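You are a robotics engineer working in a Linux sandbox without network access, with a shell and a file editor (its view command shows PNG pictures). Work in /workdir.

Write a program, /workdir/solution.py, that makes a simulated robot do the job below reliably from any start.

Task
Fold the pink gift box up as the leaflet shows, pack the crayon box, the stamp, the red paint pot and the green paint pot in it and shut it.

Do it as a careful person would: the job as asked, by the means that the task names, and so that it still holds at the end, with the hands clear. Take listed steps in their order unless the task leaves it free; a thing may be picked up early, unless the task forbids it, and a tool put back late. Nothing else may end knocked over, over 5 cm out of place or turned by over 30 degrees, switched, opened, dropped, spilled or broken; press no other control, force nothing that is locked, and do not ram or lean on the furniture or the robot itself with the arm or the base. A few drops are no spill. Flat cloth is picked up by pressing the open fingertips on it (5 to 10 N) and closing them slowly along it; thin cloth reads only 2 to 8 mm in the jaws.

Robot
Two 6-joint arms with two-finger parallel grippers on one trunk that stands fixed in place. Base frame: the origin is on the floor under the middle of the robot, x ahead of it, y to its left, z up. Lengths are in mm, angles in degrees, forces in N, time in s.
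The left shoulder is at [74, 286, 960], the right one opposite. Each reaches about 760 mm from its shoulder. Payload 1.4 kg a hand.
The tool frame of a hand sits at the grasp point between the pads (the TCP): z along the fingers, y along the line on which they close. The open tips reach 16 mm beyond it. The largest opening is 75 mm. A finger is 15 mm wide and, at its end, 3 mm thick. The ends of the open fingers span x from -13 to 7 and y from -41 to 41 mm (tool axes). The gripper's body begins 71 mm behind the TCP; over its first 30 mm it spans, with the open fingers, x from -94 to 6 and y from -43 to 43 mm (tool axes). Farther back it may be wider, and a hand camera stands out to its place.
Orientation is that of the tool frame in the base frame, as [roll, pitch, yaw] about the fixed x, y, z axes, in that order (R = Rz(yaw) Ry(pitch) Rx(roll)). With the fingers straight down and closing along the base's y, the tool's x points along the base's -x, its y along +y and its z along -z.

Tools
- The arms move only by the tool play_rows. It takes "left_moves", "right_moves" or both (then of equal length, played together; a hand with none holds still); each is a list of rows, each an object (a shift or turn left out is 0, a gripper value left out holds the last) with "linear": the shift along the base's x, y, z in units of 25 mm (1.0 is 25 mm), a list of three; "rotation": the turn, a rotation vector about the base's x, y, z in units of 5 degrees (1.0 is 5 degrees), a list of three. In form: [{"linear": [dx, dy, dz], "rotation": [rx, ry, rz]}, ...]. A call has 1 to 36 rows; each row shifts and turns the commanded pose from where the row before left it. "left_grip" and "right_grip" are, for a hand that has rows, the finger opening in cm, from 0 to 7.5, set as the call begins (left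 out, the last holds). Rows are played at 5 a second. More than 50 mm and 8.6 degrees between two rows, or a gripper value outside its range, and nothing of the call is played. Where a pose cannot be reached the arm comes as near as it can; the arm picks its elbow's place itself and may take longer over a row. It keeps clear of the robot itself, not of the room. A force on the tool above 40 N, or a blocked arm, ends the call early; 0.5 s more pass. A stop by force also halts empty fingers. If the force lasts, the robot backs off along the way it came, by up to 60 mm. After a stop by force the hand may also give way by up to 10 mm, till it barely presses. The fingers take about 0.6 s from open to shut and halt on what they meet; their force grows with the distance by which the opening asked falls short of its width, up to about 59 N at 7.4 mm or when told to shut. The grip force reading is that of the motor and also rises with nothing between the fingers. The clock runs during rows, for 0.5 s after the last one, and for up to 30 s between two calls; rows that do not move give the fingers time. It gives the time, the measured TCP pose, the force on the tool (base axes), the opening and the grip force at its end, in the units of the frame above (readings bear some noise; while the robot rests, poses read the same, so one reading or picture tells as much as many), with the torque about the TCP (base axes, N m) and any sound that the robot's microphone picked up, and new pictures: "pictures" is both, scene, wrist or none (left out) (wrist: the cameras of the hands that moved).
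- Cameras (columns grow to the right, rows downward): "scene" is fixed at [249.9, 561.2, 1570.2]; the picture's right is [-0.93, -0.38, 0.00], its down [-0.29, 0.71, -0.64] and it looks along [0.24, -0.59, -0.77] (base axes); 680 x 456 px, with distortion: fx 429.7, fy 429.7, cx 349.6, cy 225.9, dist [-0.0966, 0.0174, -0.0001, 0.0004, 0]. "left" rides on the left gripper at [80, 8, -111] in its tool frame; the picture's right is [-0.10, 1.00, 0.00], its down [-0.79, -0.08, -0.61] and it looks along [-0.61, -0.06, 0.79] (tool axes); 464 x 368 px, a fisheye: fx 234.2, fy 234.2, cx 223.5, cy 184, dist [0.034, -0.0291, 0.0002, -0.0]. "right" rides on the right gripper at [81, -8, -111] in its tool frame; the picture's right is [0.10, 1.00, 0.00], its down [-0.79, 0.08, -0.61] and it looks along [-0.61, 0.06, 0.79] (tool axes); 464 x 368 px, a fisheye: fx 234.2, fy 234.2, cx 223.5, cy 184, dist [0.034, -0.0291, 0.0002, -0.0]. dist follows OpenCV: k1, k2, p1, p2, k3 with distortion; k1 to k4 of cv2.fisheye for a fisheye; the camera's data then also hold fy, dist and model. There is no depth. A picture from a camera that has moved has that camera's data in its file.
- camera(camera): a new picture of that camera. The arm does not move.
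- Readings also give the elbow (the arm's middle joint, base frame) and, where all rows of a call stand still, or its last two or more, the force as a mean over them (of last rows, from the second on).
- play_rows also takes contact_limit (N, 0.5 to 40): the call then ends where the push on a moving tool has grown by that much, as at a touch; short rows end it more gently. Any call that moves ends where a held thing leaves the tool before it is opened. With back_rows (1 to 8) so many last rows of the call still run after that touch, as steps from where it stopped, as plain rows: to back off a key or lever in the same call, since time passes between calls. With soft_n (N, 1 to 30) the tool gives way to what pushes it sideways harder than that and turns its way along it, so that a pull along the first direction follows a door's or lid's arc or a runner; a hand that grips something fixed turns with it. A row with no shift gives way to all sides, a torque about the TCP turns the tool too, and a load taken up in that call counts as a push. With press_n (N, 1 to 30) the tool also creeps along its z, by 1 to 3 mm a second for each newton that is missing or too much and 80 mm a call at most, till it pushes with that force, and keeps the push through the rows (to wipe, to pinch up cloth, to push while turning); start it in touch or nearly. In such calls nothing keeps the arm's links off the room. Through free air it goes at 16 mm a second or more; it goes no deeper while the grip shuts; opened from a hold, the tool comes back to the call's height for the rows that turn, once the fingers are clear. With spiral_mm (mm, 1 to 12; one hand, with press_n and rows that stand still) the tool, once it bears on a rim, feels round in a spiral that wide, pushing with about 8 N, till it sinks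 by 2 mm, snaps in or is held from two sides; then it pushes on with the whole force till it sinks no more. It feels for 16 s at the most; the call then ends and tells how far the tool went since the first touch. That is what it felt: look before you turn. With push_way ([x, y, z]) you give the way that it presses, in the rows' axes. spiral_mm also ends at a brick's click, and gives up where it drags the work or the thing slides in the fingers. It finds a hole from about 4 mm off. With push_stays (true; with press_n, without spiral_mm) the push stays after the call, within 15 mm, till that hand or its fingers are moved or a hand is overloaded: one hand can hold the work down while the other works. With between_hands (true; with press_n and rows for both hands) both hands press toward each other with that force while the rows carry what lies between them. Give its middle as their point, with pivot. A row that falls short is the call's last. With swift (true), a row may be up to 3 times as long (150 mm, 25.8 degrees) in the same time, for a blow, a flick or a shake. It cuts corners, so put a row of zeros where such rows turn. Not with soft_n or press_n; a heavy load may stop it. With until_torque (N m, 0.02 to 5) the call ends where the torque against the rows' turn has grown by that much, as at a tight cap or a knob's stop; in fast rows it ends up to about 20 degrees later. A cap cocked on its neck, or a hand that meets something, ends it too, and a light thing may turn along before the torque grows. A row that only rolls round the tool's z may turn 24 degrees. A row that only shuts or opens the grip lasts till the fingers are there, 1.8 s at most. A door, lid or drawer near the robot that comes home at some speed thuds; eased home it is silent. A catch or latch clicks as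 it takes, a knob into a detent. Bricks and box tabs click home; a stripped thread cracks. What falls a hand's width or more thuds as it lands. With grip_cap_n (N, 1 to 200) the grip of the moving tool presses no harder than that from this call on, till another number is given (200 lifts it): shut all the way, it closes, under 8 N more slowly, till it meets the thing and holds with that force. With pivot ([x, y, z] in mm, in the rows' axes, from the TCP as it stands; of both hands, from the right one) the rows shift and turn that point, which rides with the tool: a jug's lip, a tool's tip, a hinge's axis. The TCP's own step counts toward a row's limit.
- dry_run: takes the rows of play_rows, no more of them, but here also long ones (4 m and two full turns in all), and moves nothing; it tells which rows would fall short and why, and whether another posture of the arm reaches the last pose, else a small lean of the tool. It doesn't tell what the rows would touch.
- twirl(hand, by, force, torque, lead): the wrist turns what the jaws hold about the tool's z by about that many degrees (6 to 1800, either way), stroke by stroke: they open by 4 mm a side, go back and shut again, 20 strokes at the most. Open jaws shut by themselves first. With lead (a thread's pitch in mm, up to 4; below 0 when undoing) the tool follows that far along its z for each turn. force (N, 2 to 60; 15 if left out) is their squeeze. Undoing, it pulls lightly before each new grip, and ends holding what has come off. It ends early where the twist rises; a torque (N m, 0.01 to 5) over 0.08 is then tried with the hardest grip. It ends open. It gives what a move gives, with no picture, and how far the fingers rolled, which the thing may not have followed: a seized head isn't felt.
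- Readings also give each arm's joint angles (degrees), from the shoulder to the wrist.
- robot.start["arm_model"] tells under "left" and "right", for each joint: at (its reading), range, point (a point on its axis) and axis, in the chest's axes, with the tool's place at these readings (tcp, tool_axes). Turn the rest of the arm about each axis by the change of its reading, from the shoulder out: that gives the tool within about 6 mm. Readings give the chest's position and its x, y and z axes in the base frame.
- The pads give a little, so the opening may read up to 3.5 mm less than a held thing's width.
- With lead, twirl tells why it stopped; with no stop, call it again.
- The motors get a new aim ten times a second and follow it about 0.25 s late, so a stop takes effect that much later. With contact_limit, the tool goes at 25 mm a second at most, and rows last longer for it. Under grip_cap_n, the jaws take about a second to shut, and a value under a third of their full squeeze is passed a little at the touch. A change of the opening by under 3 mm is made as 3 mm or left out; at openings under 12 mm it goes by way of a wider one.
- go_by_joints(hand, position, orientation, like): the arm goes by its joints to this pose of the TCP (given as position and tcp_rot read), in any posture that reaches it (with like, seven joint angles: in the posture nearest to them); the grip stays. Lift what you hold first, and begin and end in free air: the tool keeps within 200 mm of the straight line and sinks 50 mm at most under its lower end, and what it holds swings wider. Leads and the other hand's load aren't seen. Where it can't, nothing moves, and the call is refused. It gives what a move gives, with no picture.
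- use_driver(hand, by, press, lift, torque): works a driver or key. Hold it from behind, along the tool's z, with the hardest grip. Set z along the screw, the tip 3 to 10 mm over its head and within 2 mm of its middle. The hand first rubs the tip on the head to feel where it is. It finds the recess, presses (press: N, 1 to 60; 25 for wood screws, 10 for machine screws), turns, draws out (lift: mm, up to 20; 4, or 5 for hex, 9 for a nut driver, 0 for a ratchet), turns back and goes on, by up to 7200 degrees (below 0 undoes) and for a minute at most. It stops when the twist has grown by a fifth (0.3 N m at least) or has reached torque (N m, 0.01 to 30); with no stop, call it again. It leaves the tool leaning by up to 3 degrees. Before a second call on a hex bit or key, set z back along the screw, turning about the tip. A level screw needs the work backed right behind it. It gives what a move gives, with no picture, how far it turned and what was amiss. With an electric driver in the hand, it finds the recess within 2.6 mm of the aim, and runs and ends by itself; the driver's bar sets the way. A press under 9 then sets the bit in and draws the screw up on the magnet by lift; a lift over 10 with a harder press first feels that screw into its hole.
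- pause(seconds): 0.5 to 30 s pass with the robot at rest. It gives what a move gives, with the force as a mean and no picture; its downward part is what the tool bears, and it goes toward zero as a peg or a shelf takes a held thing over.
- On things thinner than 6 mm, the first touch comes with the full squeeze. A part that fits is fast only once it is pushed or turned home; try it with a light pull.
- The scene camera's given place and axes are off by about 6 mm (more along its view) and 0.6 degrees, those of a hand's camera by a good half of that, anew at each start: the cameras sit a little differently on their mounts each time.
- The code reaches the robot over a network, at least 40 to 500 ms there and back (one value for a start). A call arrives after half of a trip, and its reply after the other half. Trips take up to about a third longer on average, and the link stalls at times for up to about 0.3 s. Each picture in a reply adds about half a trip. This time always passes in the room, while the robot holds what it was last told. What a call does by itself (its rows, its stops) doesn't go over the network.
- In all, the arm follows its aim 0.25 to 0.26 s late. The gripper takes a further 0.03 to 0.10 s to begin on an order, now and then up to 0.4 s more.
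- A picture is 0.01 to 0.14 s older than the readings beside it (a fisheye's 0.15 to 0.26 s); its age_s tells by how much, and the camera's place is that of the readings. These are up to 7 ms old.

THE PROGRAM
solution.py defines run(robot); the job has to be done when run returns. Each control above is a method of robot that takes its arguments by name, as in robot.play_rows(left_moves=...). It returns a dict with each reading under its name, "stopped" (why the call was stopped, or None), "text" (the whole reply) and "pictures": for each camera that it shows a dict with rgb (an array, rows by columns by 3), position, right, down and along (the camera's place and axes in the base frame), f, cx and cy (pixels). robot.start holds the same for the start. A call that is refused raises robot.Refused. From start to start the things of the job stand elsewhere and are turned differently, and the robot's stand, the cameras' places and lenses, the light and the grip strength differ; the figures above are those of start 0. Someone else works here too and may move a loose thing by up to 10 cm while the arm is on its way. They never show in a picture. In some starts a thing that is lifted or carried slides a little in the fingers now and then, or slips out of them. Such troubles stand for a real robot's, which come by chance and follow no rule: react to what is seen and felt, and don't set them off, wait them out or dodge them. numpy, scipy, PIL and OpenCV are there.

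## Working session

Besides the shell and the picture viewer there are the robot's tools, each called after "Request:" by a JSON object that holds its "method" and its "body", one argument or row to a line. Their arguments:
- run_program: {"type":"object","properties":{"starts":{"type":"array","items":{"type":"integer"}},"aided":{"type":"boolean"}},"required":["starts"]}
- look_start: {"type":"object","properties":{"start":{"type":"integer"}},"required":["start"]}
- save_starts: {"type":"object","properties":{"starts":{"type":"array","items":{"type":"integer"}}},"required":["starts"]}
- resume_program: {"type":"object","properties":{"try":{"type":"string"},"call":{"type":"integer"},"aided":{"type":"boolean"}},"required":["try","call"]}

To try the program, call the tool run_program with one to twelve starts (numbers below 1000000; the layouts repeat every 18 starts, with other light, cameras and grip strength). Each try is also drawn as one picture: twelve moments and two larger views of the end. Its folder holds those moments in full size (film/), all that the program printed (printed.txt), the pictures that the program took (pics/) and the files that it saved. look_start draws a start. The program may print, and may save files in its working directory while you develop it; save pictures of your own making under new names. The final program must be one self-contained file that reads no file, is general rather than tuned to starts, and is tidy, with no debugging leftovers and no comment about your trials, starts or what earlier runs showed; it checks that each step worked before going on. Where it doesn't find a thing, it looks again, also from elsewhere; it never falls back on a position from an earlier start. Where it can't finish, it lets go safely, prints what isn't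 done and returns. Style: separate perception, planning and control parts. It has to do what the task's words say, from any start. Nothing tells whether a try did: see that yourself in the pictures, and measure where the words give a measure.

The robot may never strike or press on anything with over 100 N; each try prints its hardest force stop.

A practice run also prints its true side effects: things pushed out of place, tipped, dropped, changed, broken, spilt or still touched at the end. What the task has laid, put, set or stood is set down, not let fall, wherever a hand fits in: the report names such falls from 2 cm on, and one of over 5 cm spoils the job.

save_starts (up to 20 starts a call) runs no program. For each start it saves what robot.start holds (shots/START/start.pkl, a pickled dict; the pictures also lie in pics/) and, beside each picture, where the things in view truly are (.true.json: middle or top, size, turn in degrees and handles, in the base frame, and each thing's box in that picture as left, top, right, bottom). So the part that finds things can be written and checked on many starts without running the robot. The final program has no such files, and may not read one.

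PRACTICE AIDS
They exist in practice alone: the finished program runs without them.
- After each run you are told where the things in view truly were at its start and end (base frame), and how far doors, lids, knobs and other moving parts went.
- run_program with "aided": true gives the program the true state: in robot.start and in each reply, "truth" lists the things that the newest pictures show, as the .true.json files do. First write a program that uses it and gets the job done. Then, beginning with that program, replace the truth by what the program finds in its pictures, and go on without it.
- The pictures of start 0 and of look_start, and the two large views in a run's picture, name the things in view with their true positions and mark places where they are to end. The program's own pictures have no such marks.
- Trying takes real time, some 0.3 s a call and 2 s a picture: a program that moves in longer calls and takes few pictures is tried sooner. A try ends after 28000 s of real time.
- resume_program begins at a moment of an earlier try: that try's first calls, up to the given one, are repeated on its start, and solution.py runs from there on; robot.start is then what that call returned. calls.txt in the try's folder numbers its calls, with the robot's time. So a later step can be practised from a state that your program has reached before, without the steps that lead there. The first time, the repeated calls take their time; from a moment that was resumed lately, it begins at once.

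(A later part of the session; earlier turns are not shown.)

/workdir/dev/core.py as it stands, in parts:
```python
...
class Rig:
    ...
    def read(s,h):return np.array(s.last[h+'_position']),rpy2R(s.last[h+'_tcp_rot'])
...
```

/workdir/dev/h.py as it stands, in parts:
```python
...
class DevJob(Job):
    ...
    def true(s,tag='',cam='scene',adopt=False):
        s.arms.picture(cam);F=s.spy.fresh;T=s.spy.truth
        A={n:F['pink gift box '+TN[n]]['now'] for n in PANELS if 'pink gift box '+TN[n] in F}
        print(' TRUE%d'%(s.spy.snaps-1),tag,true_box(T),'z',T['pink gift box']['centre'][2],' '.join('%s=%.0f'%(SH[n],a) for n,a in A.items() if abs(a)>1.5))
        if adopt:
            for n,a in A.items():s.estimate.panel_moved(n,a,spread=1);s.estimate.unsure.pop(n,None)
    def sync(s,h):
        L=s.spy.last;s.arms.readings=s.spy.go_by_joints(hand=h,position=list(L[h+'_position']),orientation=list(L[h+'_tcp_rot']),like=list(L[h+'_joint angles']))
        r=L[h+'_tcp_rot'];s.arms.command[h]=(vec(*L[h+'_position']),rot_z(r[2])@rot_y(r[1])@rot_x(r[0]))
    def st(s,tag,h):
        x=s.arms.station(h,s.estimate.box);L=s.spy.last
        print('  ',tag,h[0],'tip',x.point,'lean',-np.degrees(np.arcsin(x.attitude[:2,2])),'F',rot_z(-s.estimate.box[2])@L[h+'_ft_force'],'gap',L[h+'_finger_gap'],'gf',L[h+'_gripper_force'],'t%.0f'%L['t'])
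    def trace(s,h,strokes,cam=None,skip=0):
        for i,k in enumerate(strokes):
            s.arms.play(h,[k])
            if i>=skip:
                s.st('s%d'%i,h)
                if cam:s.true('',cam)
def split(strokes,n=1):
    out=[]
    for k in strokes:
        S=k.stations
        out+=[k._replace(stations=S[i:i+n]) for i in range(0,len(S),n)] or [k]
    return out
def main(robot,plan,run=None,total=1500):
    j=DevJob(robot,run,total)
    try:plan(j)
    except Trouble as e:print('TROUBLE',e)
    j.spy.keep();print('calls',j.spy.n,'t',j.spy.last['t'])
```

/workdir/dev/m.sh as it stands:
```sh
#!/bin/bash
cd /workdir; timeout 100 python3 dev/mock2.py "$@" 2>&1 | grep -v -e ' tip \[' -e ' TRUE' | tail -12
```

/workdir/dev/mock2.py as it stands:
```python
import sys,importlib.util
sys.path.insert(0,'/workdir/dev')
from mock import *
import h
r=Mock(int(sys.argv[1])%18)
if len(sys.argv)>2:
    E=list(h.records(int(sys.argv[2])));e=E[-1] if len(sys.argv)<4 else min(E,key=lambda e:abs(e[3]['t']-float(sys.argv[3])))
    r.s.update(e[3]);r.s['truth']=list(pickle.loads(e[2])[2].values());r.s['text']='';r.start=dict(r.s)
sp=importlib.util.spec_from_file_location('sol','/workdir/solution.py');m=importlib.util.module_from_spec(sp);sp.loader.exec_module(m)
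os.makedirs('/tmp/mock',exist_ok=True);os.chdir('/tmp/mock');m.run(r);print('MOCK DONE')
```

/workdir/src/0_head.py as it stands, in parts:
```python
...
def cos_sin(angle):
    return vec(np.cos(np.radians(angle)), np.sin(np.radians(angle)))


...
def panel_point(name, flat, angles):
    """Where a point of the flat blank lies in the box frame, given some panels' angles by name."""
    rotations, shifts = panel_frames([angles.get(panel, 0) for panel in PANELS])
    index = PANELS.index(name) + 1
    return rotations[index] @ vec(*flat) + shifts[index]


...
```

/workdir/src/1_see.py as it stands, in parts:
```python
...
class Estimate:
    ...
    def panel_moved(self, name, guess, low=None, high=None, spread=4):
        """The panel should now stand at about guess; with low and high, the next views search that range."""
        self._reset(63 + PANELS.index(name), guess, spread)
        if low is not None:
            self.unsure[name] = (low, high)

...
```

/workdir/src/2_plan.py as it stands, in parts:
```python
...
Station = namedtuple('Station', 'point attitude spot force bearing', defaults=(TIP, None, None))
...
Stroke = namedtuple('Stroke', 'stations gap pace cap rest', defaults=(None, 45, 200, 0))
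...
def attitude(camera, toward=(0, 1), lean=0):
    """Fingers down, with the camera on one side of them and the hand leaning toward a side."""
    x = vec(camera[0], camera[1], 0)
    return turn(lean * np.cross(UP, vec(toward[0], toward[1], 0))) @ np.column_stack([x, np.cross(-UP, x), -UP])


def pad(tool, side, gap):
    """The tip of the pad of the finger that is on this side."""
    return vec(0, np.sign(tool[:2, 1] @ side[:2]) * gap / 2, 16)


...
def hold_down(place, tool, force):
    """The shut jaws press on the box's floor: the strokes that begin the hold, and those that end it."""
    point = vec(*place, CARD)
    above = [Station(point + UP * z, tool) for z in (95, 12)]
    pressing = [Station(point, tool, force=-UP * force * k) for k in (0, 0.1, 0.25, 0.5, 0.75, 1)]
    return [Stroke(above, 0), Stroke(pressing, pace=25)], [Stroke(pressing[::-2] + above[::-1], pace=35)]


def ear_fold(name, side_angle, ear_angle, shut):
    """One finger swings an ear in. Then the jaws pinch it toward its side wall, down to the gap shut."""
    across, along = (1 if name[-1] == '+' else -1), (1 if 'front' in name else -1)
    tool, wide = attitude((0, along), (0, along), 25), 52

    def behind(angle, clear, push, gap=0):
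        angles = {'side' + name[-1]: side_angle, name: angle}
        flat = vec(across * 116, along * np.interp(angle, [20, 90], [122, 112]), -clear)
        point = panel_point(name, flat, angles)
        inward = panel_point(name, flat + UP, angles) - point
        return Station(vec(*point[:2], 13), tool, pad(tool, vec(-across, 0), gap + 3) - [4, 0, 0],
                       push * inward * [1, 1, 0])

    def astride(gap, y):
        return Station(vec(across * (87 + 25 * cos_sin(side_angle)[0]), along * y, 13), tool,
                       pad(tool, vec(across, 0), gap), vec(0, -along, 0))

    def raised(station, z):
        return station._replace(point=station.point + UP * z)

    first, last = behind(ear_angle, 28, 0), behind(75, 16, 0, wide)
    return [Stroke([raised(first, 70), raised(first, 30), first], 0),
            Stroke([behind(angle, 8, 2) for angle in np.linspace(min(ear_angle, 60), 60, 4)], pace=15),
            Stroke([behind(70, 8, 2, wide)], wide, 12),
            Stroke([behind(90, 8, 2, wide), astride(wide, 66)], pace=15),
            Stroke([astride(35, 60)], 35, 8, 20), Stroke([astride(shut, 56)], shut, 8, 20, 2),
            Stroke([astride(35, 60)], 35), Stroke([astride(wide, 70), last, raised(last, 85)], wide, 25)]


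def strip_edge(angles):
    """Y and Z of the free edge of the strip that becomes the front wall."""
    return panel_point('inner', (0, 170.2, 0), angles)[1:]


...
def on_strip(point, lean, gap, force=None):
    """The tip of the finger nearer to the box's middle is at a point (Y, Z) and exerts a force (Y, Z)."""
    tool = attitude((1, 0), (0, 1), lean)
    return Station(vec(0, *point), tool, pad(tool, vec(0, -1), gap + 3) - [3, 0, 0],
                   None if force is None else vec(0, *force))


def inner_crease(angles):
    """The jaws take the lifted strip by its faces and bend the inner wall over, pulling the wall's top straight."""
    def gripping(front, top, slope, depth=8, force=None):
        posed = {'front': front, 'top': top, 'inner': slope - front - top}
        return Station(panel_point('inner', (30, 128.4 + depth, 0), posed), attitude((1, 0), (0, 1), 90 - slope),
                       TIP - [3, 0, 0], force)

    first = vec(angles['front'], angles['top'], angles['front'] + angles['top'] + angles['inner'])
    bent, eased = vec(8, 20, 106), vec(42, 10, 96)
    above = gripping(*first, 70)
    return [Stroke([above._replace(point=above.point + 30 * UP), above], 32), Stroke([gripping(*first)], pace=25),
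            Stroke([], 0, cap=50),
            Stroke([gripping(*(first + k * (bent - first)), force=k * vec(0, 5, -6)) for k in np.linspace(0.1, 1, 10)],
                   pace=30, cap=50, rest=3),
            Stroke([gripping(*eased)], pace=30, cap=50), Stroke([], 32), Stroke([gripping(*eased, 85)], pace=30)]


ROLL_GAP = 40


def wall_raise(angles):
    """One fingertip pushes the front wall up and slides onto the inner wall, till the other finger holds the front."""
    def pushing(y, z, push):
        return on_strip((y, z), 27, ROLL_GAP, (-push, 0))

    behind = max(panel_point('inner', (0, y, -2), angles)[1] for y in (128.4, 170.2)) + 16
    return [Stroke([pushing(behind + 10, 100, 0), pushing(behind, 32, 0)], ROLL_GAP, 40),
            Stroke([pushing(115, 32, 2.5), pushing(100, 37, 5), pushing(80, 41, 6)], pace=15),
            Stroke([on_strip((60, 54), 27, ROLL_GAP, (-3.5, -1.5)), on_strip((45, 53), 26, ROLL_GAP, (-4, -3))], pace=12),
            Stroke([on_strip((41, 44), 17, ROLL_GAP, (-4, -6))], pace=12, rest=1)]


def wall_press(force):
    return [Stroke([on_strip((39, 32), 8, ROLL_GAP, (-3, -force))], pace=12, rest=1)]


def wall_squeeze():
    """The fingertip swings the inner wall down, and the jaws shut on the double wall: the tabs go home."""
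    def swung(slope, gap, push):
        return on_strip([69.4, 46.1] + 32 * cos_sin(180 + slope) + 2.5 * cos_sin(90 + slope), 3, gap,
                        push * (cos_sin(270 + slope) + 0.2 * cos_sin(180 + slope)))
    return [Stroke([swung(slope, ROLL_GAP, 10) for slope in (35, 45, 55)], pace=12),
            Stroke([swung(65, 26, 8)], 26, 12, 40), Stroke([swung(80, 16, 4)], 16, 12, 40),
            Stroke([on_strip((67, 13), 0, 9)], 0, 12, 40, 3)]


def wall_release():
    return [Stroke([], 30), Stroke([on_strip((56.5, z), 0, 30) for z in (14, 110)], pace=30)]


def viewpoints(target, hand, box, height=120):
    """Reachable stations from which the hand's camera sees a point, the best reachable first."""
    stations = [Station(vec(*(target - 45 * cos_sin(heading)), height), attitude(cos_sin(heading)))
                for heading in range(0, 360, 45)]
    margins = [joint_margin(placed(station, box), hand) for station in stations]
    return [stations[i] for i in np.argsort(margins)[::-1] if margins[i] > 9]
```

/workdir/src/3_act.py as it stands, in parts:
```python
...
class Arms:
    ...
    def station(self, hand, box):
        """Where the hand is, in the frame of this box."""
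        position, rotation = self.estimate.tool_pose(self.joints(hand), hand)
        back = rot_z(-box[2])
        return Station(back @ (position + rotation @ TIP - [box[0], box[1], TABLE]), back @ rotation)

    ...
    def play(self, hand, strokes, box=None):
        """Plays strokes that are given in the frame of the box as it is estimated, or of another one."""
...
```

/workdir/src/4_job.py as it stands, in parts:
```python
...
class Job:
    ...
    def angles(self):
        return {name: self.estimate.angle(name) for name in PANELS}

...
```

```bash
cd /workdir; python3 - <<'E'
p='src/2_plan.py';s=open(p).read()
s=s.replace("vec(8, 20, 106), vec(42, 10, 96)","vec(8, 18, 80), vec(45, 10, 80)").replace("ROLL_GAP = 40","ROLL_GAP = 35")
s=s.replace("on_strip((45, 53), 26, ROLL_GAP, (-4, -3))","on_strip((48, 54), 26, ROLL_GAP, (-4, -3))").replace("on_strip((41, 44), 17, ROLL_GAP, (-4, -6))","on_strip((45, 46), 17, ROLL_GAP, (-3.5, -6))")
old=s[s.index("def wall_press"):s.index("def viewpoints")]
new='''def wall_press(force):
    return [Stroke([on_strip((44, 40), 9, ROLL_GAP, (-2, -force))], pace=12, rest=1)]


def wall_squeeze(force):
    """The jaws, on both sides of the wall by now, shut: the inner wall swings home."""
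    return [Stroke([on_strip((55, 30), 4, 23, (-1, -0.8 * force))], 23, 12, 50),
            Stroke([on_strip((67, 22), 0, 9, (0, -0.6 * force))], 0, 12, 50, 2)]


def wall_seat():
    return [Stroke([on_strip((60, 22), 0, 22)], 22), Stroke([on_strip((60, 9), 0, 22)], pace=20),
            Stroke([on_strip((67, 9), 0, 9)], 0, 12, 50, 2)]


def wall_release():
    return [Stroke([], 30), Stroke([on_strip((56.5, z), 0, 30) for z in (14, 110)], pace=30)]


'''
s=s.replace(old,new);open(p,'w').write(s)
E
cat > solution.py <<'E'
import sys
sys.path.insert(0,'/workdir/dev')
from h import *
def plan(j):
    j.sync('right');j.true('','right',True)
    if j.spy.mock:
        for n,a in(('front',30),('top',8),('inner',2)):j.estimate.panel_moved(n,a)
    S=inner_crease(j.angles());j.arms.play('right',S);j.true('','right',True)
    S=wall_raise(j.angles());j.arms.play('right',S[:1]);j.trace('right',S[1:],'right')
    for f in(9,11.5,14,16.5,19,21):
        j.trace('right',wall_press(f),'right')
        if j.arms.station('right',j.estimate.box).point[2]<32:break
    else:
        if not j.spy.mock:return
    j.trace('right',wall_squeeze(f),'right');j.trace('right',wall_seat(),'right');j.trace('right',wall_release(),'right',1)
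def run(robot):main(robot,plan,51)
E
dev/m.sh 11 51 451
```

```text
restored 0.0
calls 32 t 474.4000000000001
MOCK DONE
```

Request:
{"method": "resume_program", "body": {
  "try": "051_start11",
  "call": 260,
  "aided": true
}}

```text
start 11: the program ran to its end; ended at 490 s after 32 calls; force stops 1, the hardest at 40 N; side effects: gift box is still touched; gift box roll is still touched; picture: runs/056_start11/film.png
truly, at the start (base frame, mm): pink gift box middle [401.0, 124.0, 741.0], turned -179.0 degrees; crayon box middle [475.0, -313.0, 757.0], turned -88.0 degrees; pink gift box inside top [402.0, 122.0, 743.0], turned -179.0 degrees; stamp middle [310.0, -309.0, 758.0], turned -97.0 degrees; red paint pot middle [394.0, -273.0, 763.0], turned -111.0 degrees; green paint pot middle [392.0, -349.0, 763.0], turned -71.0 degrees; pink gift box right back ear middle [295.0, 23.0, 741.0], turned to 0.0 degrees (shut 90.0, open 0.0); pink gift box right side middle [292.0, 122.0, 741.0], turned to 0.0 degrees (shut 90.0, open 0.0); goods board middle [390.0, -311.0, 744.0], turned -91.0 degrees; pink gift box right lid wing middle [307.0, -74.0, 741.0], turned to 0.0 degrees (shut 90.0, open 0.0); pink gift box back wall middle [404.0, 25.0, 741.0], turned to -0.0 degrees (shut 90.0, open 0.0); pink gift box lid flap middle [408.0, -158.0, 741.0], turned to 0.0 degrees (shut 90.0, open 0.0); pink gift box lid middle [406.0, -69.0, 741.0], turned to 0.0 degrees (shut 90.0, open 0.0); pink gift box right front ear middle [290.0, 223.0, 741.0], turned to -0.0 degrees (shut 90.0, open 0.0); pink gift box front wall middle [399.0, 223.0, 741.0], turned to -0.0 degrees (shut 90.0, open 0.0); pink gift box wall top middle [398.0, 249.0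, 741.0], turned to -0.0 degrees (shut 90.0, open 0.0)
truly, at the end (base frame, mm): pink gift box middle [362.0, 135.0, 741.0], turned 0.0 degrees; crayon box middle [475.0, -313.0, 757.0], turned -88.0 degrees; pink gift box inside top [362.0, 137.0, 743.0], turned 0.0 degrees; stamp middle [310.0, -309.0, 758.0], turned -97.0 degrees; red paint pot middle [394.0, -273.0, 763.0], turned -111.0 degrees; green paint pot middle [392.0, -349.0, 763.0], turned -71.0 degrees; pink gift box wall top middle [362.0, 85.0, 782.0], turned to 28.7 degrees (shut 90.0, open 0.0); pink gift box inner wall middle [362.0, 110.0, 785.0], turned to 27.1 degrees (shut 90.0, open 0.0); pink gift box front wall middle [362.0, 70.0, 761.0], turned to 121.1 degrees (shut 90.0, open 0.0); pink gift box back wall middle [363.0, 234.0, 741.0], turned to 0.0 degrees (shut 90.0, open 0.0); pink gift box right front ear middle [455.0, 85.0, 768.0], turned to 145.5 degrees (shut 90.0, open 0.0); pink gift box left front ear middle [269.0, 86.0, 768.0], turned to 145.6 degrees (shut 90.0, open 0.0); pink gift box left side middle [259.0, 136.0, 756.0], turned to 40.6 degrees (shut 90.0, open 0.0); pink gift box right side middle [466.0, 134.0, 756.0], turned to 40.6 degrees (shut 90.0, open 0.0); pink gift box left back ear middle [260.0, 234.0, 756.0], turned to 0.7 degrees (shut 90.0, open 0.0); pink gift box right back ear middle [466.0, 233.0, 756.0], turned to 1.1 degrees (shut 90.0, open 0.0)
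truly, parts that move: pink gift box right back ear turns from 90 (shut) to 0 (open) degrees: 0 at the start, 0 to 1.2 on the way, 1.1 at the end; pink gift box right side turns from 90 (shut) to 0 (open) degrees: 0 at the start, 0 to 77.3 on the way, 40.6 at the end; pink gift box right lid wing turns from 90 (shut) to 0 (open) degrees: 0 at the start, 0 to 0 on the way, 0 at the end; pink gift box back wall turns from 90 (shut) to 0 (open) degrees: -0 at the start, -0 to -0 on the way, 0 at the end; pink gift box lid flap turns from 90 (shut) to 0 (open) degrees: 0 at the start, 0 to 0 on the way, 0 at the end; pink gift box lid turns from 90 (shut) to 0 (open) degrees: 0 at the start, 0 to 0 on the way, 0 at the end; pink gift box right front ear turns from 90 (shut) to 0 (open) degrees: -0 at the start, -0 to 166.9 on the way, 145.5 at the end; pink gift box front wall turns from 90 (shut) to 0 (open) degrees: -0 at the start, -0 to 127.8 on the way, 121.1 at the end
restored 0.2
 TRUE0  [ 363.  129. -180.] z 741.0 front=30 top=8 inner=2 s-=77 s+=78 fe-=83 fe+=83
 TRUE1  [ 363.  129. -180.] z 741.0 front=20 top=8 inner=28 s-=77 s+=78 fe-=83 fe+=83
   s0 r tip [-1.9 80.5 45.9] lean [ 0.8 31.3] F [3.9 5.9 0.7] gap 34.8 gf 0.0 t472
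 TRUE2  [ 363.  129. -180.] z 741.0 front=93 top=12 inner=32 s-=76 s+=77 fe-=102 fe+=103
   s1 r tip [-0.7 72.  46.1] lean [ 0.6 25.3] F [ 6.5 10.6  4.1] gap 34.8 gf 0.0 t473
 TRUE3  [ 363.  129. -180.] z 741.0 front=101 top=16 inner=33 s-=74 s+=69 fe-=145 fe+=134
   s2 r tip [-0.9 68.6 46.2] lean [ 0.4 17. ] F [0.8 6.4 7.2] gap 34.8 gf 0.0 t475
 TRUE4  [ 363.  129. -180.] z 741.0 front=105 top=18 inner=37 s-=68 s+=67 fe-=148 fe+=146
   s0 r tip [-1.5 66.8 45.7] lean [0.6 9.1] F [ 1.9  4.8 11.1] gap 35.0 gf 0.1 t477
 TRUE5  [ 363.  129. -180.] z 741.0 front=109 top=22 inner=41 s-=64 s+=64 fe-=150 fe+=149
   s0 r tip [-1.5 64.9 44.1] lean [0.5 9.2] F [-0.2  3.4 12.2] gap 35.2 gf 0.4 t479
 TRUE6  [ 363.  129. -180.] z 741.0 front=111 top=23 inner=41 s-=60 s+=60 fe-=151 fe+=151
   s0 r tip [-1.5 62.5 42. ] lean [0.9 9.4] F [ 1.1  2.2 12.7] gap 35.2 gf 0.5 t481
 TRUE7  [ 363.  129. -180.] z 741.0 front=115 top=25 inner=42 s-=56 s+=56 fe-=154 fe+=154
   s0 r tip [-1.7 58.6 37.3] lean [1.  9.9] F [-0.3  0.8 14.8] gap 35.2 gf 0.9 t483
 TRUE8  [ 363.  129. -180.] z 741.0 front=119 top=35 inner=42 s-=51 s+=51 fe-=159 fe+=158
   s0 r tip [-1.9 55.9 33.2] lean [ 1.2 10.3] F [ 0.7  0.9 15.7] gap 35.4 gf 1.8 t485
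 TRUE9  [ 363.  129. -180.] z 741.0 front=123 top=45 inner=40 s-=46 s+=46 fe-=162 fe+=162
   s0 r tip [-2.1 54.7 30.6] lean [ 1.2 10.5] F [ 0.2 -0.9 16.9] gap 35.6 gf 2.2 t487
 TRUE10  [ 363.  129. -180.] z 741.0 front=126 top=49 inner=37 s-=41 s+=41 fe-=164 fe+=164
   s0 r tip [-3.3 45.9 28.2] lean [1.5 9. ] F [-0.1 -0.6 12.9] gap 23.8 gf 2.0 t489
 TRUE11  [ 363.  129. -180.] z 741.0 front=128 top=52 inner=36 s-=37 s+=37 fe-=167 fe+=167
   >> 32 stopped in row 2 (left hand): the force on the tool passed its limit at 40 N (the readings are from after the stop); the commanded pose is now the measured one
TROUBLE the right hand was halted (stopped in row 2 (left hand): the force on the tool passed its limit at 40 N (the readings are from after the stop); the commanded pose is now the measured one)
calls 32 t 490.3
```

```bash
cd /workdir; python3 - <<'E'
p='src/2_plan.py';s=open(p).read()
s=s.replace("ROLL_GAP = 35","ROLL_GAP = 40")
s=s.replace("def ear_fold(",'''def brace(force):
    """One finger pins the floor and the other sets a side upright, as a stop for the front wall.

    Gives the strokes that begin the hold, and those that end it.
    """
    tool, heel, shut = attitude((0, -1), (-0.17, -0.985), 25), vec(30, -45, CARD), 61.5

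    def pinning(gap, z=0, share=None):
        return Station(heel + UP * z, tool, pad(tool, vec(-1, 0), gap) + [6, 0, 0],
                       None if share is None else -UP * force * share)

    above = [pinning(75, z) for z in (100, 12)]
    pressing = [pinning(75, 0, share) for share in (0, 0.1, 0.25, 0.5, 0.75, 1)]
    return ([Stroke(above, 75), Stroke(pressing, pace=25), Stroke([pinning(shut, 0, 1)], shut, 8, 14)],
            [Stroke(pressing[-1:], 75), Stroke(pressing[::-2] + above[::-1], pace=35)])


def ear_fold(''')
old=s[s.index("def wall_raise"):s.index("def wall_squeeze")]
new='''def wall_raise(angles):
    """One fingertip pushes the strip up against its stop and lays it over the ears; the other trails outside."""
    def behind(front, top, inner, push, lean=25, clear=2.5):
        slope = front + top + inner
        point = panel_point('inner', (0, 154, -clear), {'front': front, 'top': top, 'inner': inner})
        return on_strip(point[1:], lean, ROLL_GAP, push * (cos_sin(slope + 90) - 0.2 * cos_sin(slope)))

    front, top, inner = angles['front'], angles['top'], angles['inner']
    start = behind(front, top, inner, 0, 35, 16)
    rising = [behind(angle, top + 5, inner + 12, push, lean)
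              for angle, push, lean in zip(np.linspace(front + 8, 90, 5), (1.5, 3, 4, 4.5, 5), (35, 32, 29, 26, 25))]
    bending = [behind(90, top, inner + 24, push, lean) for top, push, lean in ((18, 7, 23), (30, 8.5, 19), (40, 9, 15))]
    return [Stroke([start._replace(point=start.point + [0, 20, 55]), start], ROLL_GAP, 40),
            Stroke(rising, pace=15), Stroke(bending, pace=12, rest=1)]


def wall_press(force):
    return [Stroke([on_strip((42, 40), 9, ROLL_GAP, (-2, -force))], pace=12, rest=1)]


'''
s=s.replace(old,new);open(p,'w').write(s)
E
cat > solution.py <<'E'
import sys
sys.path.insert(0,'/workdir/dev')
from h import *
def plan(j):
    j.sync('right');j.true('','right',True)
    if j.spy.mock:
        for n,a in(('front',30),('top',8),('inner',2)):j.estimate.panel_moved(n,a)
    S=inner_crease(j.angles());j.arms.play('right',S);j.true('','right',True)
    j.arms.play('left',hold_down((0,-30),attitude((1,0),(0,-1),25),30)[1])
    B=brace(30);j.arms.play('left',B[0]);j.st('brace','left');j.true('','right',True)
    if j.spy.mock:
        for n,a in(('front',20),('top',8),('inner',28)):j.estimate.panel_moved(n,a)
    S=wall_raise(j.angles());j.arms.play('right',S[:1]);j.trace('right',S[1:],'right')
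    for f in(9,11.5,14,16.5,19,21):
        j.trace('right',wall_press(f),'right')
        if j.arms.station('right',j.estimate.box).point[2]<32:break
    else:
        if not j.spy.mock:return
    j.trace('right',wall_squeeze(f),'right');j.trace('right',wall_seat(),'right');j.trace('right',wall_release(),'right',1)
def run(robot):main(robot,plan,51)
E
dev/m.sh 11 51 451
```

```text
restored 0.0
calls 35 t 482.90000000000003
MOCK DONE
```

Request:
{"method": "resume_program", "body": {
  "try": "051_start11",
  "call": 260,
  "aided": true
}}

```text
start 11: the program ran to its end; ended at 505 s after 39 calls; force stops 0; side effects: gift box is still touched; gift box left side is still touched; picture: runs/057_start11/film.png
truly, at the start (base frame, mm): pink gift box middle [401.0, 124.0, 741.0], turned -179.0 degrees; crayon box middle [475.0, -313.0, 757.0], turned -88.0 degrees; pink gift box inside top [402.0, 122.0, 743.0], turned -179.0 degrees; stamp middle [310.0, -309.0, 758.0], turned -97.0 degrees; red paint pot middle [394.0, -273.0, 763.0], turned -111.0 degrees; green paint pot middle [392.0, -349.0, 763.0], turned -71.0 degrees; pink gift box right back ear middle [295.0, 23.0, 741.0], turned to 0.0 degrees (shut 90.0, open 0.0); pink gift box right side middle [292.0, 122.0, 741.0], turned to 0.0 degrees (shut 90.0, open 0.0); goods board middle [390.0, -311.0, 744.0], turned -91.0 degrees; pink gift box right lid wing middle [307.0, -74.0, 741.0], turned to 0.0 degrees (shut 90.0, open 0.0); pink gift box back wall middle [404.0, 25.0, 741.0], turned to -0.0 degrees (shut 90.0, open 0.0); pink gift box lid flap middle [408.0, -158.0, 741.0], turned to 0.0 degrees (shut 90.0, open 0.0); pink gift box lid middle [406.0, -69.0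, 741.0], turned to 0.0 degrees (shut 90.0, open 0.0); pink gift box right front ear middle [290.0, 223.0, 741.0], turned to -0.0 degrees (shut 90.0, open 0.0); pink gift box front wall middle [399.0, 223.0, 741.0], turned to -0.0 degrees (shut 90.0, open 0.0); pink gift box wall top middle [398.0, 249.0, 741.0], turned to -0.0 degrees (shut 90.0, open 0.0)
truly, at the end (base frame, mm): pink gift box middle [362.0, 129.0, 741.0], turned 0.0 degrees; crayon box middle [475.0, -313.0, 757.0], turned -88.0 degrees; pink gift box inside top [362.0, 130.0, 743.0], turned 0.0 degrees; stamp middle [310.0, -309.0, 758.0], turned -97.0 degrees; red paint pot middle [394.0, -273.0, 763.0], turned -111.0 degrees; green paint pot middle [392.0, -349.0, 763.0], turned -71.0 degrees; pink gift box left side middle [273.0, 129.0, 764.0], turned to 84.2 degrees (shut 90.0, open 0.0); pink gift box left back ear middle [274.0, 228.0, 764.0], turned to 0.7 degrees (shut 90.0, open 0.0); pink gift box inner wall middle [361.0, 43.0, 794.0], turned to 70.6 degrees (shut 90.0, open 0.0); pink gift box back wall middle [362.0, 228.0, 742.0], turned to 0.0 degrees (shut 90.0, open 0.0); pink gift box wall top middle [361.0, 24.0, 780.0], turned to 29.0 degrees (shut 90.0, open 0.0); pink gift box front wall middle [361.0, 38.0, 759.0], turned to 51.8 degrees (shut 90.0, open 0.0); pink gift box left front ear middle [301.0, 52.0, 767.0], turned to 82.8 degrees (shut 90.0, open 0.0); pink gift box right front ear middle [425.0, 52.0, 770.0], turned to 82.9 degrees (shut 90.0, open 0.0); pink gift box left lid wing middle [281.0, 325.0, 759.0], turned to 89.5 degrees (shut 90.0, open 0.0); pink gift box right side middle [453.0, 128.0, 764.0], turned to 77.3 degrees (shut 90.0, open 0.0)
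truly, parts that move: pink gift box right back ear turns from 90 (shut) to 0 (open) degrees: 0 at the start, 0 to 1.2 on the way, 1.1 at the end; pink gift box right side turns from 90 (shut) to 0 (open) degrees: 0 at the start, 0 to 87.5 on the way, 77.3 at the end; pink gift box right lid wing turns from 90 (shut) to 0 (open) degrees: 0 at the start, 0 to 0 on the way, 0 at the end; pink gift box back wall turns from 90 (shut) to 0 (open) degrees: -0 at the start, -0 to -0 on the way, 0 at the end; pink gift box lid flap turns from 90 (shut) to 0 (open) degrees: 0 at the start, 0 to 0 on the way, 0 at the end; pink gift box lid turns from 90 (shut) to 0 (open) degrees: 0 at the start, 0 to 0 on the way, -0 at the end; pink gift box right front ear turns from 90 (shut) to 0 (open) degrees: -0 at the start, -0 to 96.4 on the way, 82.9 at the end; pink gift box front wall turns from 90 (shut) to 0 (open) degrees: -0 at the start, -0 to 91.5 on the way, 51.8 at the end
restored 0.2
 TRUE0  [ 363.  129. -180.] z 741.0 front=30 top=8 inner=2 s-=77 s+=78 fe-=83 fe+=83
 TRUE1  [ 363.  129. -180.] z 741.0 front=20 top=8 inner=28 s-=77 s+=78 fe-=83 fe+=83
   brace l tip [ 70.  -42.6   3.4] lean [ -5.4 -24. ] F [-2.1  0.  22. ] gap 62.2 gf 0.3 t477
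 TRUE2  [ 362.  129. -180.] z 741.0 front=20 top=8 inner=28 s-=77 s+=84 fe-=83 fe+=83 w+=90
   s0 r tip [ 3.8 76.7 57.2] lean [ 0.1 24.5] F [7.2 6.8 4. ] gap 40.0 gf 0.0 t482
 TRUE3  [ 362.  129. -180.] z 741.0 front=84 top=17 inner=44 s-=76 s+=84 fe-=88 fe+=89 w+=90
   s1 r tip [ 2.6 74.  50.2] lean [-0.2 14.6] F [1.3 0.2 8.3] gap 40.2 gf 1.1 t485
 TRUE4  [ 362.  129. -180.] z 741.0 front=84 top=20 inner=65 s-=77 s+=84 fe-=88 fe+=89 w+=90
   s0 r tip [ 3.2 65.1 43.7] lean [-0.6  9.6] F [ 1.   3.2 10.6] gap 39.8 gf 0.1 t487
 TRUE5  [ 362.  129. -180.] z 741.0 front=91 top=22 inner=77 s-=80 s+=84 fe-=96 fe+=102 w+=90
   s0 r tip [ 3.4 65.8 41.9] lean [-0.3  9.1] F [-0.2  3.1 11.9] gap 40.0 gf 0.2 t489
 TRUE6  [ 362.  129. -180.] z 741.0 front=91 top=22 inner=83 s-=81 s+=84 fe-=95 fe+=100 w+=90
   s0 r tip [-0.1 58.5 19.3] lean [1.  9.5] F [4.4 2.4 5.2] gap 40.4 gf 1.3 t491
 TRUE7  [ 362.  129. -180.] z 741.0 front=89 top=21 inner=108 s-=83 s+=84 fe-=89 fe+=89 w+=90
   s0 r tip [-0.2 61.1 14.4] lean [1.7 4.6] F [6.6 4.6 6.3] gap 29.6 gf 45.0 t493
 TRUE8  [ 362.  129. -180.] z 741.0 front=90 top=31 inner=118 s-=85 s+=85 fe-=90 fe+=90 w+=90
   s1 r tip [-0.1 70.9 12. ] lean [0.7 0.1] F [7.9 5.9 6.1] gap 8.4 gf 53.3 t495
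 TRUE9  [ 362.  129. -180.] z 741.0 front=91 top=56 inner=123 s-=87 s+=87 fe-=90 fe+=90 w+=90
   s0 r tip [-0.5 64.7 16.4] lean [0.6 1.7] F [-2.2 -5.6 -0.6] gap 22.4 gf 2.1 t497
 TRUE10  [ 362.  129. -180.] z 741.0 front=89 top=43 inner=114 s-=87 s+=87 fe-=90 fe+=90 w+=90
   s1 r tip [-0.5 64.4 15.7] lean [0.6 1.8] F [-1.  -2.4  1.7] gap 21.6 gf 1.2 t498
 TRUE11  [ 362.  129. -180.] z 741.0 front=89 top=43 inner=114 s-=87 s+=87 fe-=90 fe+=90 w+=90
   s2 r tip [ 0.2 69.4 15.1] lean [0.7 0.7] F [-0.6 -1.7  2.3] gap 8.2 gf 52.9 t501
 TRUE12  [ 362.  129. -180.] z 741.0 front=91 top=57 inner=122 s-=88 s+=88 fe-=90 fe+=90 w+=90
   s1 r tip [  5.   72.9 103.9] lean [-0.9 -0. ] F [-7.9 -9.8 -0.6] gap 30.2 gf 0.1 t505
 TRUE13  [ 362.  129. -180.] z 741.0 front=52 top=29 inner=71 s-=77 s+=84 fe-=83 fe+=83 w+=90
calls 39 t 504.7
```

```bash
cd /workdir; cp src/2_plan.py dev/plan_057.py; python3 - <<'E'
p='src/2_plan.py';s=open(p).read()
s=s.replace("ROLL_GAP = 40","ROLL_GAP = 38").replace("vec(30, -45, CARD), 61.5","vec(28, -45, CARD), 59")
old=s[s.index("def wall_raise"):s.index("def wall_press")]
new='''def wall_raise(angles):
    """One finger pushes the strip up against its stop and lays it over the ears; the other trails outside."""
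    start = np.maximum(strip_edge(angles) + [14, -20], 24)
    first = np.degrees(np.arctan2(start[1], start[0] - 76.5))
    rising = [on_strip([76.5, CARD / 2] + np.interp(angle, [first, first + 20], [84, 79]) * cos_sin(angle), 28,
                       ROLL_GAP, 3.5 * cos_sin(angle + 90)) for angle in np.linspace(min(first + 5, 80), 88, 6)]
    bending = [on_strip(panel_point('inner', (0, 156, -2.5), {'front': 90, 'top': 0.75 * bend, 'inner': bend / 4})[1:],
                        28 - bend / 6, ROLL_GAP, min(5 + bend / 10, 9.5) * cos_sin(180 + bend) - [1, 0])
               for bend in range(0, 91, 15)]
    return [Stroke([on_strip(start + [25, 50], 28, ROLL_GAP), on_strip(start, 28, ROLL_GAP)], ROLL_GAP, 40),
            Stroke(rising, pace=20), Stroke(bending, pace=15, rest=1)]


'''
s=s.replace(old,new);open(p,'w').write(s)
E
cat > solution.py <<'E'
import sys
sys.path.insert(0,'/workdir/dev')
from h import *
def plan(j):
    j.sync('right');j.true('','right',True)
    if j.spy.mock:
        for n,a in(('front',30),('top',8),('inner',2)):j.estimate.panel_moved(n,a)
    j.arms.play('left',hold_down((0,-30),attitude((1,0),(0,-1),25),30)[1])
    B=brace(30);j.arms.play('left',B[0]);j.st('brace','left');j.true('','right',True)
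    S=wall_raise(j.angles());j.arms.play('right',S[:1]);j.trace('right',S[1:2]+split(S[2:],4),'right')
    for f in(11.5,14,16.5,19,21):
        j.trace('right',wall_press(f),'right')
        if j.arms.station('right',j.estimate.box).point[2]<32:break
    j.trace('right',wall_squeeze(f),'right');j.trace('right',wall_seat(),'right');j.trace('right',wall_release(),'right',1)
def run(robot):main(robot,plan,51)
E
dev/m.sh 11 51 451
```

```text
restored 0.0
calls 29 t 473.49999999999994
MOCK DONE
```

Request:
{"method": "resume_program", "body": {
  "try": "051_start11",
  "call": 260,
  "aided": true
}}

```text
start 11: the program ran to its end; ended at 489 s after 29 calls; force stops 0; side effects: gift box is still touched; gift box left side is still touched; picture: runs/058_start11/film.png
truly, at the start (base frame, mm): pink gift box middle [401.0, 124.0, 741.0], turned -179.0 degrees; crayon box middle [475.0, -313.0, 757.0], turned -88.0 degrees; pink gift box inside top [402.0, 122.0, 743.0], turned -179.0 degrees; stamp middle [310.0, -309.0, 758.0], turned -97.0 degrees; red paint pot middle [394.0, -273.0, 763.0], turned -111.0 degrees; green paint pot middle [392.0, -349.0, 763.0], turned -71.0 degrees; pink gift box right back ear middle [295.0, 23.0, 741.0], turned to 0.0 degrees (shut 90.0, open 0.0); pink gift box right side middle [292.0, 122.0, 741.0], turned to 0.0 degrees (shut 90.0, open 0.0); goods board middle [390.0, -311.0, 744.0], turned -91.0 degrees; pink gift box right lid wing middle [307.0, -74.0, 741.0], turned to 0.0 degrees (shut 90.0, open 0.0); pink gift box back wall middle [404.0, 25.0, 741.0], turned to -0.0 degrees (shut 90.0, open 0.0); pink gift box lid flap middle [408.0, -158.0, 741.0], turned to 0.0 degrees (shut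 90.0, open 0.0); pink gift box lid middle [406.0, -69.0, 741.0], turned to 0.0 degrees (shut 90.0, open 0.0); pink gift box right front ear middle [290.0, 223.0, 741.0], turned to -0.0 degrees (shut 90.0, open 0.0); pink gift box front wall middle [399.0, 223.0, 741.0], turned to -0.0 degrees (shut 90.0, open 0.0); pink gift box wall top middle [398.0, 249.0, 741.0], turned to -0.0 degrees (shut 90.0, open 0.0)
truly, at the end (base frame, mm): pink gift box middle [363.0, 129.0, 741.0], turned 0.0 degrees; crayon box middle [475.0, -313.0, 757.0], turned -88.0 degrees; pink gift box inside top [363.0, 131.0, 743.0], turned 0.0 degrees; stamp middle [310.0, -309.0, 758.0], turned -97.0 degrees; red paint pot middle [394.0, -273.0, 763.0], turned -111.0 degrees; green paint pot middle [392.0, -349.0, 763.0], turned -71.0 degrees; pink gift box left side middle [276.0, 129.0, 764.0], turned to 89.4 degrees (shut 90.0, open 0.0); pink gift box left back ear middle [276.0, 228.0, 764.0], turned to 0.7 degrees (shut 90.0, open 0.0); pink gift box inner wall middle [364.0, 9.0, 801.0], turned to 2.1 degrees (shut 90.0, open 0.0); pink gift box wall top middle [364.0, 22.0, 779.0], turned to 8.1 degrees (shut 90.0, open 0.0); pink gift box back wall middle [363.0, 229.0, 742.0], turned to 0.0 degrees (shut 90.0, open 0.0); pink gift box front wall middle [364.0, 38.0, 759.0], turned to 50.0 degrees (shut 90.0, open 0.0); pink gift box left front ear middle [305.0, 54.0, 764.0], turned to 86.6 degrees (shut 90.0, open 0.0); pink gift box right front ear middle [428.0, 53.0, 771.0], turned to 82.9 degrees (shut 90.0, open 0.0); pink gift box left lid wing middle [280.0, 325.0, 759.0], turned to 89.5 degrees (shut 90.0, open 0.0); pink gift box right side middle [455.0, 130.0,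 763.0], turned to 75.0 degrees (shut 90.0, open 0.0)
truly, parts that move: pink gift box right back ear turns from 90 (shut) to 0 (open) degrees: 0 at the start, 0 to 1.2 on the way, 1.2 at the end; pink gift box right side turns from 90 (shut) to 0 (open) degrees: 0 at the start, 0 to 77.3 on the way, 75 at the end; pink gift box right lid wing turns from 90 (shut) to 0 (open) degrees: 0 at the start, 0 to 0 on the way, 0 at the end; pink gift box back wall turns from 90 (shut) to 0 (open) degrees: -0 at the start, -0 to -0 on the way, 0 at the end; pink gift box lid flap turns from 90 (shut) to 0 (open) degrees: 0 at the start, 0 to 0 on the way, 0 at the end; pink gift box lid turns from 90 (shut) to 0 (open) degrees: 0 at the start, 0 to 0 on the way, 0 at the end; pink gift box right front ear turns from 90 (shut) to 0 (open) degrees: -0 at the start, -0 to 90.7 on the way, 82.9 at the end; pink gift box front wall turns from 90 (shut) to 0 (open) degrees: -0 at the start, -0 to 90.4 on the way, 50 at the end
restored 0.2
 TRUE0  [ 363.  129. -180.] z 741.0 front=30 top=8 inner=2 s-=77 s+=78 fe-=83 fe+=83
   brace l tip [ 68.  -44.1   2.1] lean [ -5.2 -23.6] F [ 1.1  1.3 21.1] gap 62.4 gf 0.4 t463
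 TRUE1  [ 362.  129. -180.] z 741.0 front=30 top=8 inner=2 s-=77 s+=90 fe-=83 fe+=84 w+=90
   s0 r tip [ 1.  89.  76.4] lean [ 0.5 30.3] F [2.6 3.6 0.9] gap 38.2 gf 0.1 t467
 TRUE2  [ 362.  129. -180.] z 741.0 front=84 top=13 inner=5 s-=76 s+=90 fe-=88 fe+=89 w+=90
   s1 r tip [ 1.1 55.4 63.7] lean [ 1.1 23.7] F [1.4 3.1 1.1] gap 38.4 gf 0.4 t470
 TRUE3  [ 362.  129. -180.] z 741.0 front=87 top=10 inner=3 s-=76 s+=90 fe-=89 fe+=89 w+=90
   s2 r tip [10.  82.5 14.9] lean [-1.2  7.5] F [1.5 1.6 0.3] gap 38.2 gf 0.6 t473
 TRUE4  [ 362.  129. -180.] z 741.0 front=58 top=9 inner=2 s-=76 s+=90 fe-=83 fe+=88 w+=90
   s0 r tip [ 9.7 80.9 11.4] lean [-0.8  4. ] F [7.8 9.7 4.8] gap 38.4 gf 1.6 t475
 TRUE5  [ 362.  129. -180.] z 741.0 front=59 top=11 inner=4 s-=76 s+=90 fe-=83 fe+=88 w+=90
   s0 r tip [ 9.1 82.5 13.4] lean [-0.8 -0.2] F [11.2 10.1  5.5] gap 24.0 gf 3.0 t477
 TRUE6  [ 362.  129. -180.] z 741.0 front=63 top=14 inner=6 s-=76 s+=90 fe-=83 fe+=88 w+=90
   s1 r tip [ 4.3 72.5 18.8] lean [ 0.3 -0.4] F [1.3 0.7 5.4] gap 2.0 gf 53.1 t479
 TRUE7  [ 363.  129. -180.] z 741.0 front=90 top=5 s-=75 s+=89 fe-=90 fe+=90 w+=90
   s0 r tip [ 5.4 73.8 18.6] lean [-0.4 -0.6] F [ 1.2 -0.3 -1. ] gap 22.0 gf 0.4 t481
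 TRUE8  [ 363.  130. -180.] z 741.0 front=76 top=8 inner=2 s-=75 s+=89 fe-=85 fe+=89 w+=90
   s1 r tip [ 3.9 73.1 16.9] lean [-0.1 -0.2] F [-2.1 -2.1  3. ] gap 22.2 gf 0.5 t483
 TRUE9  [ 363.  130. -180.] z 741.0 front=75 top=9 inner=2 s-=75 s+=89 fe-=85 fe+=89 w+=90
   s2 r tip [ 3.4 71.8 18. ] lean [ 0.2 -0.4] F [-0.9 -2.   3.4] gap 2.0 gf 53.3 t485
 TRUE10  [ 363.  129. -180.] z 741.0 front=90 top=4 s-=75 s+=89 fe-=91 fe+=90 w+=90
   s1 r tip [ 5.5 75.7 99.2] lean [-0.8 -1.4] F [ 3.1  2.  -2.9] gap 30.0 gf 0.2 t489
 TRUE11  [ 363.  129. -180.] z 741.0 front=50 top=8 inner=2 s-=75 s+=89 fe-=83 fe+=87 w+=90
calls 29 t 488.6
```

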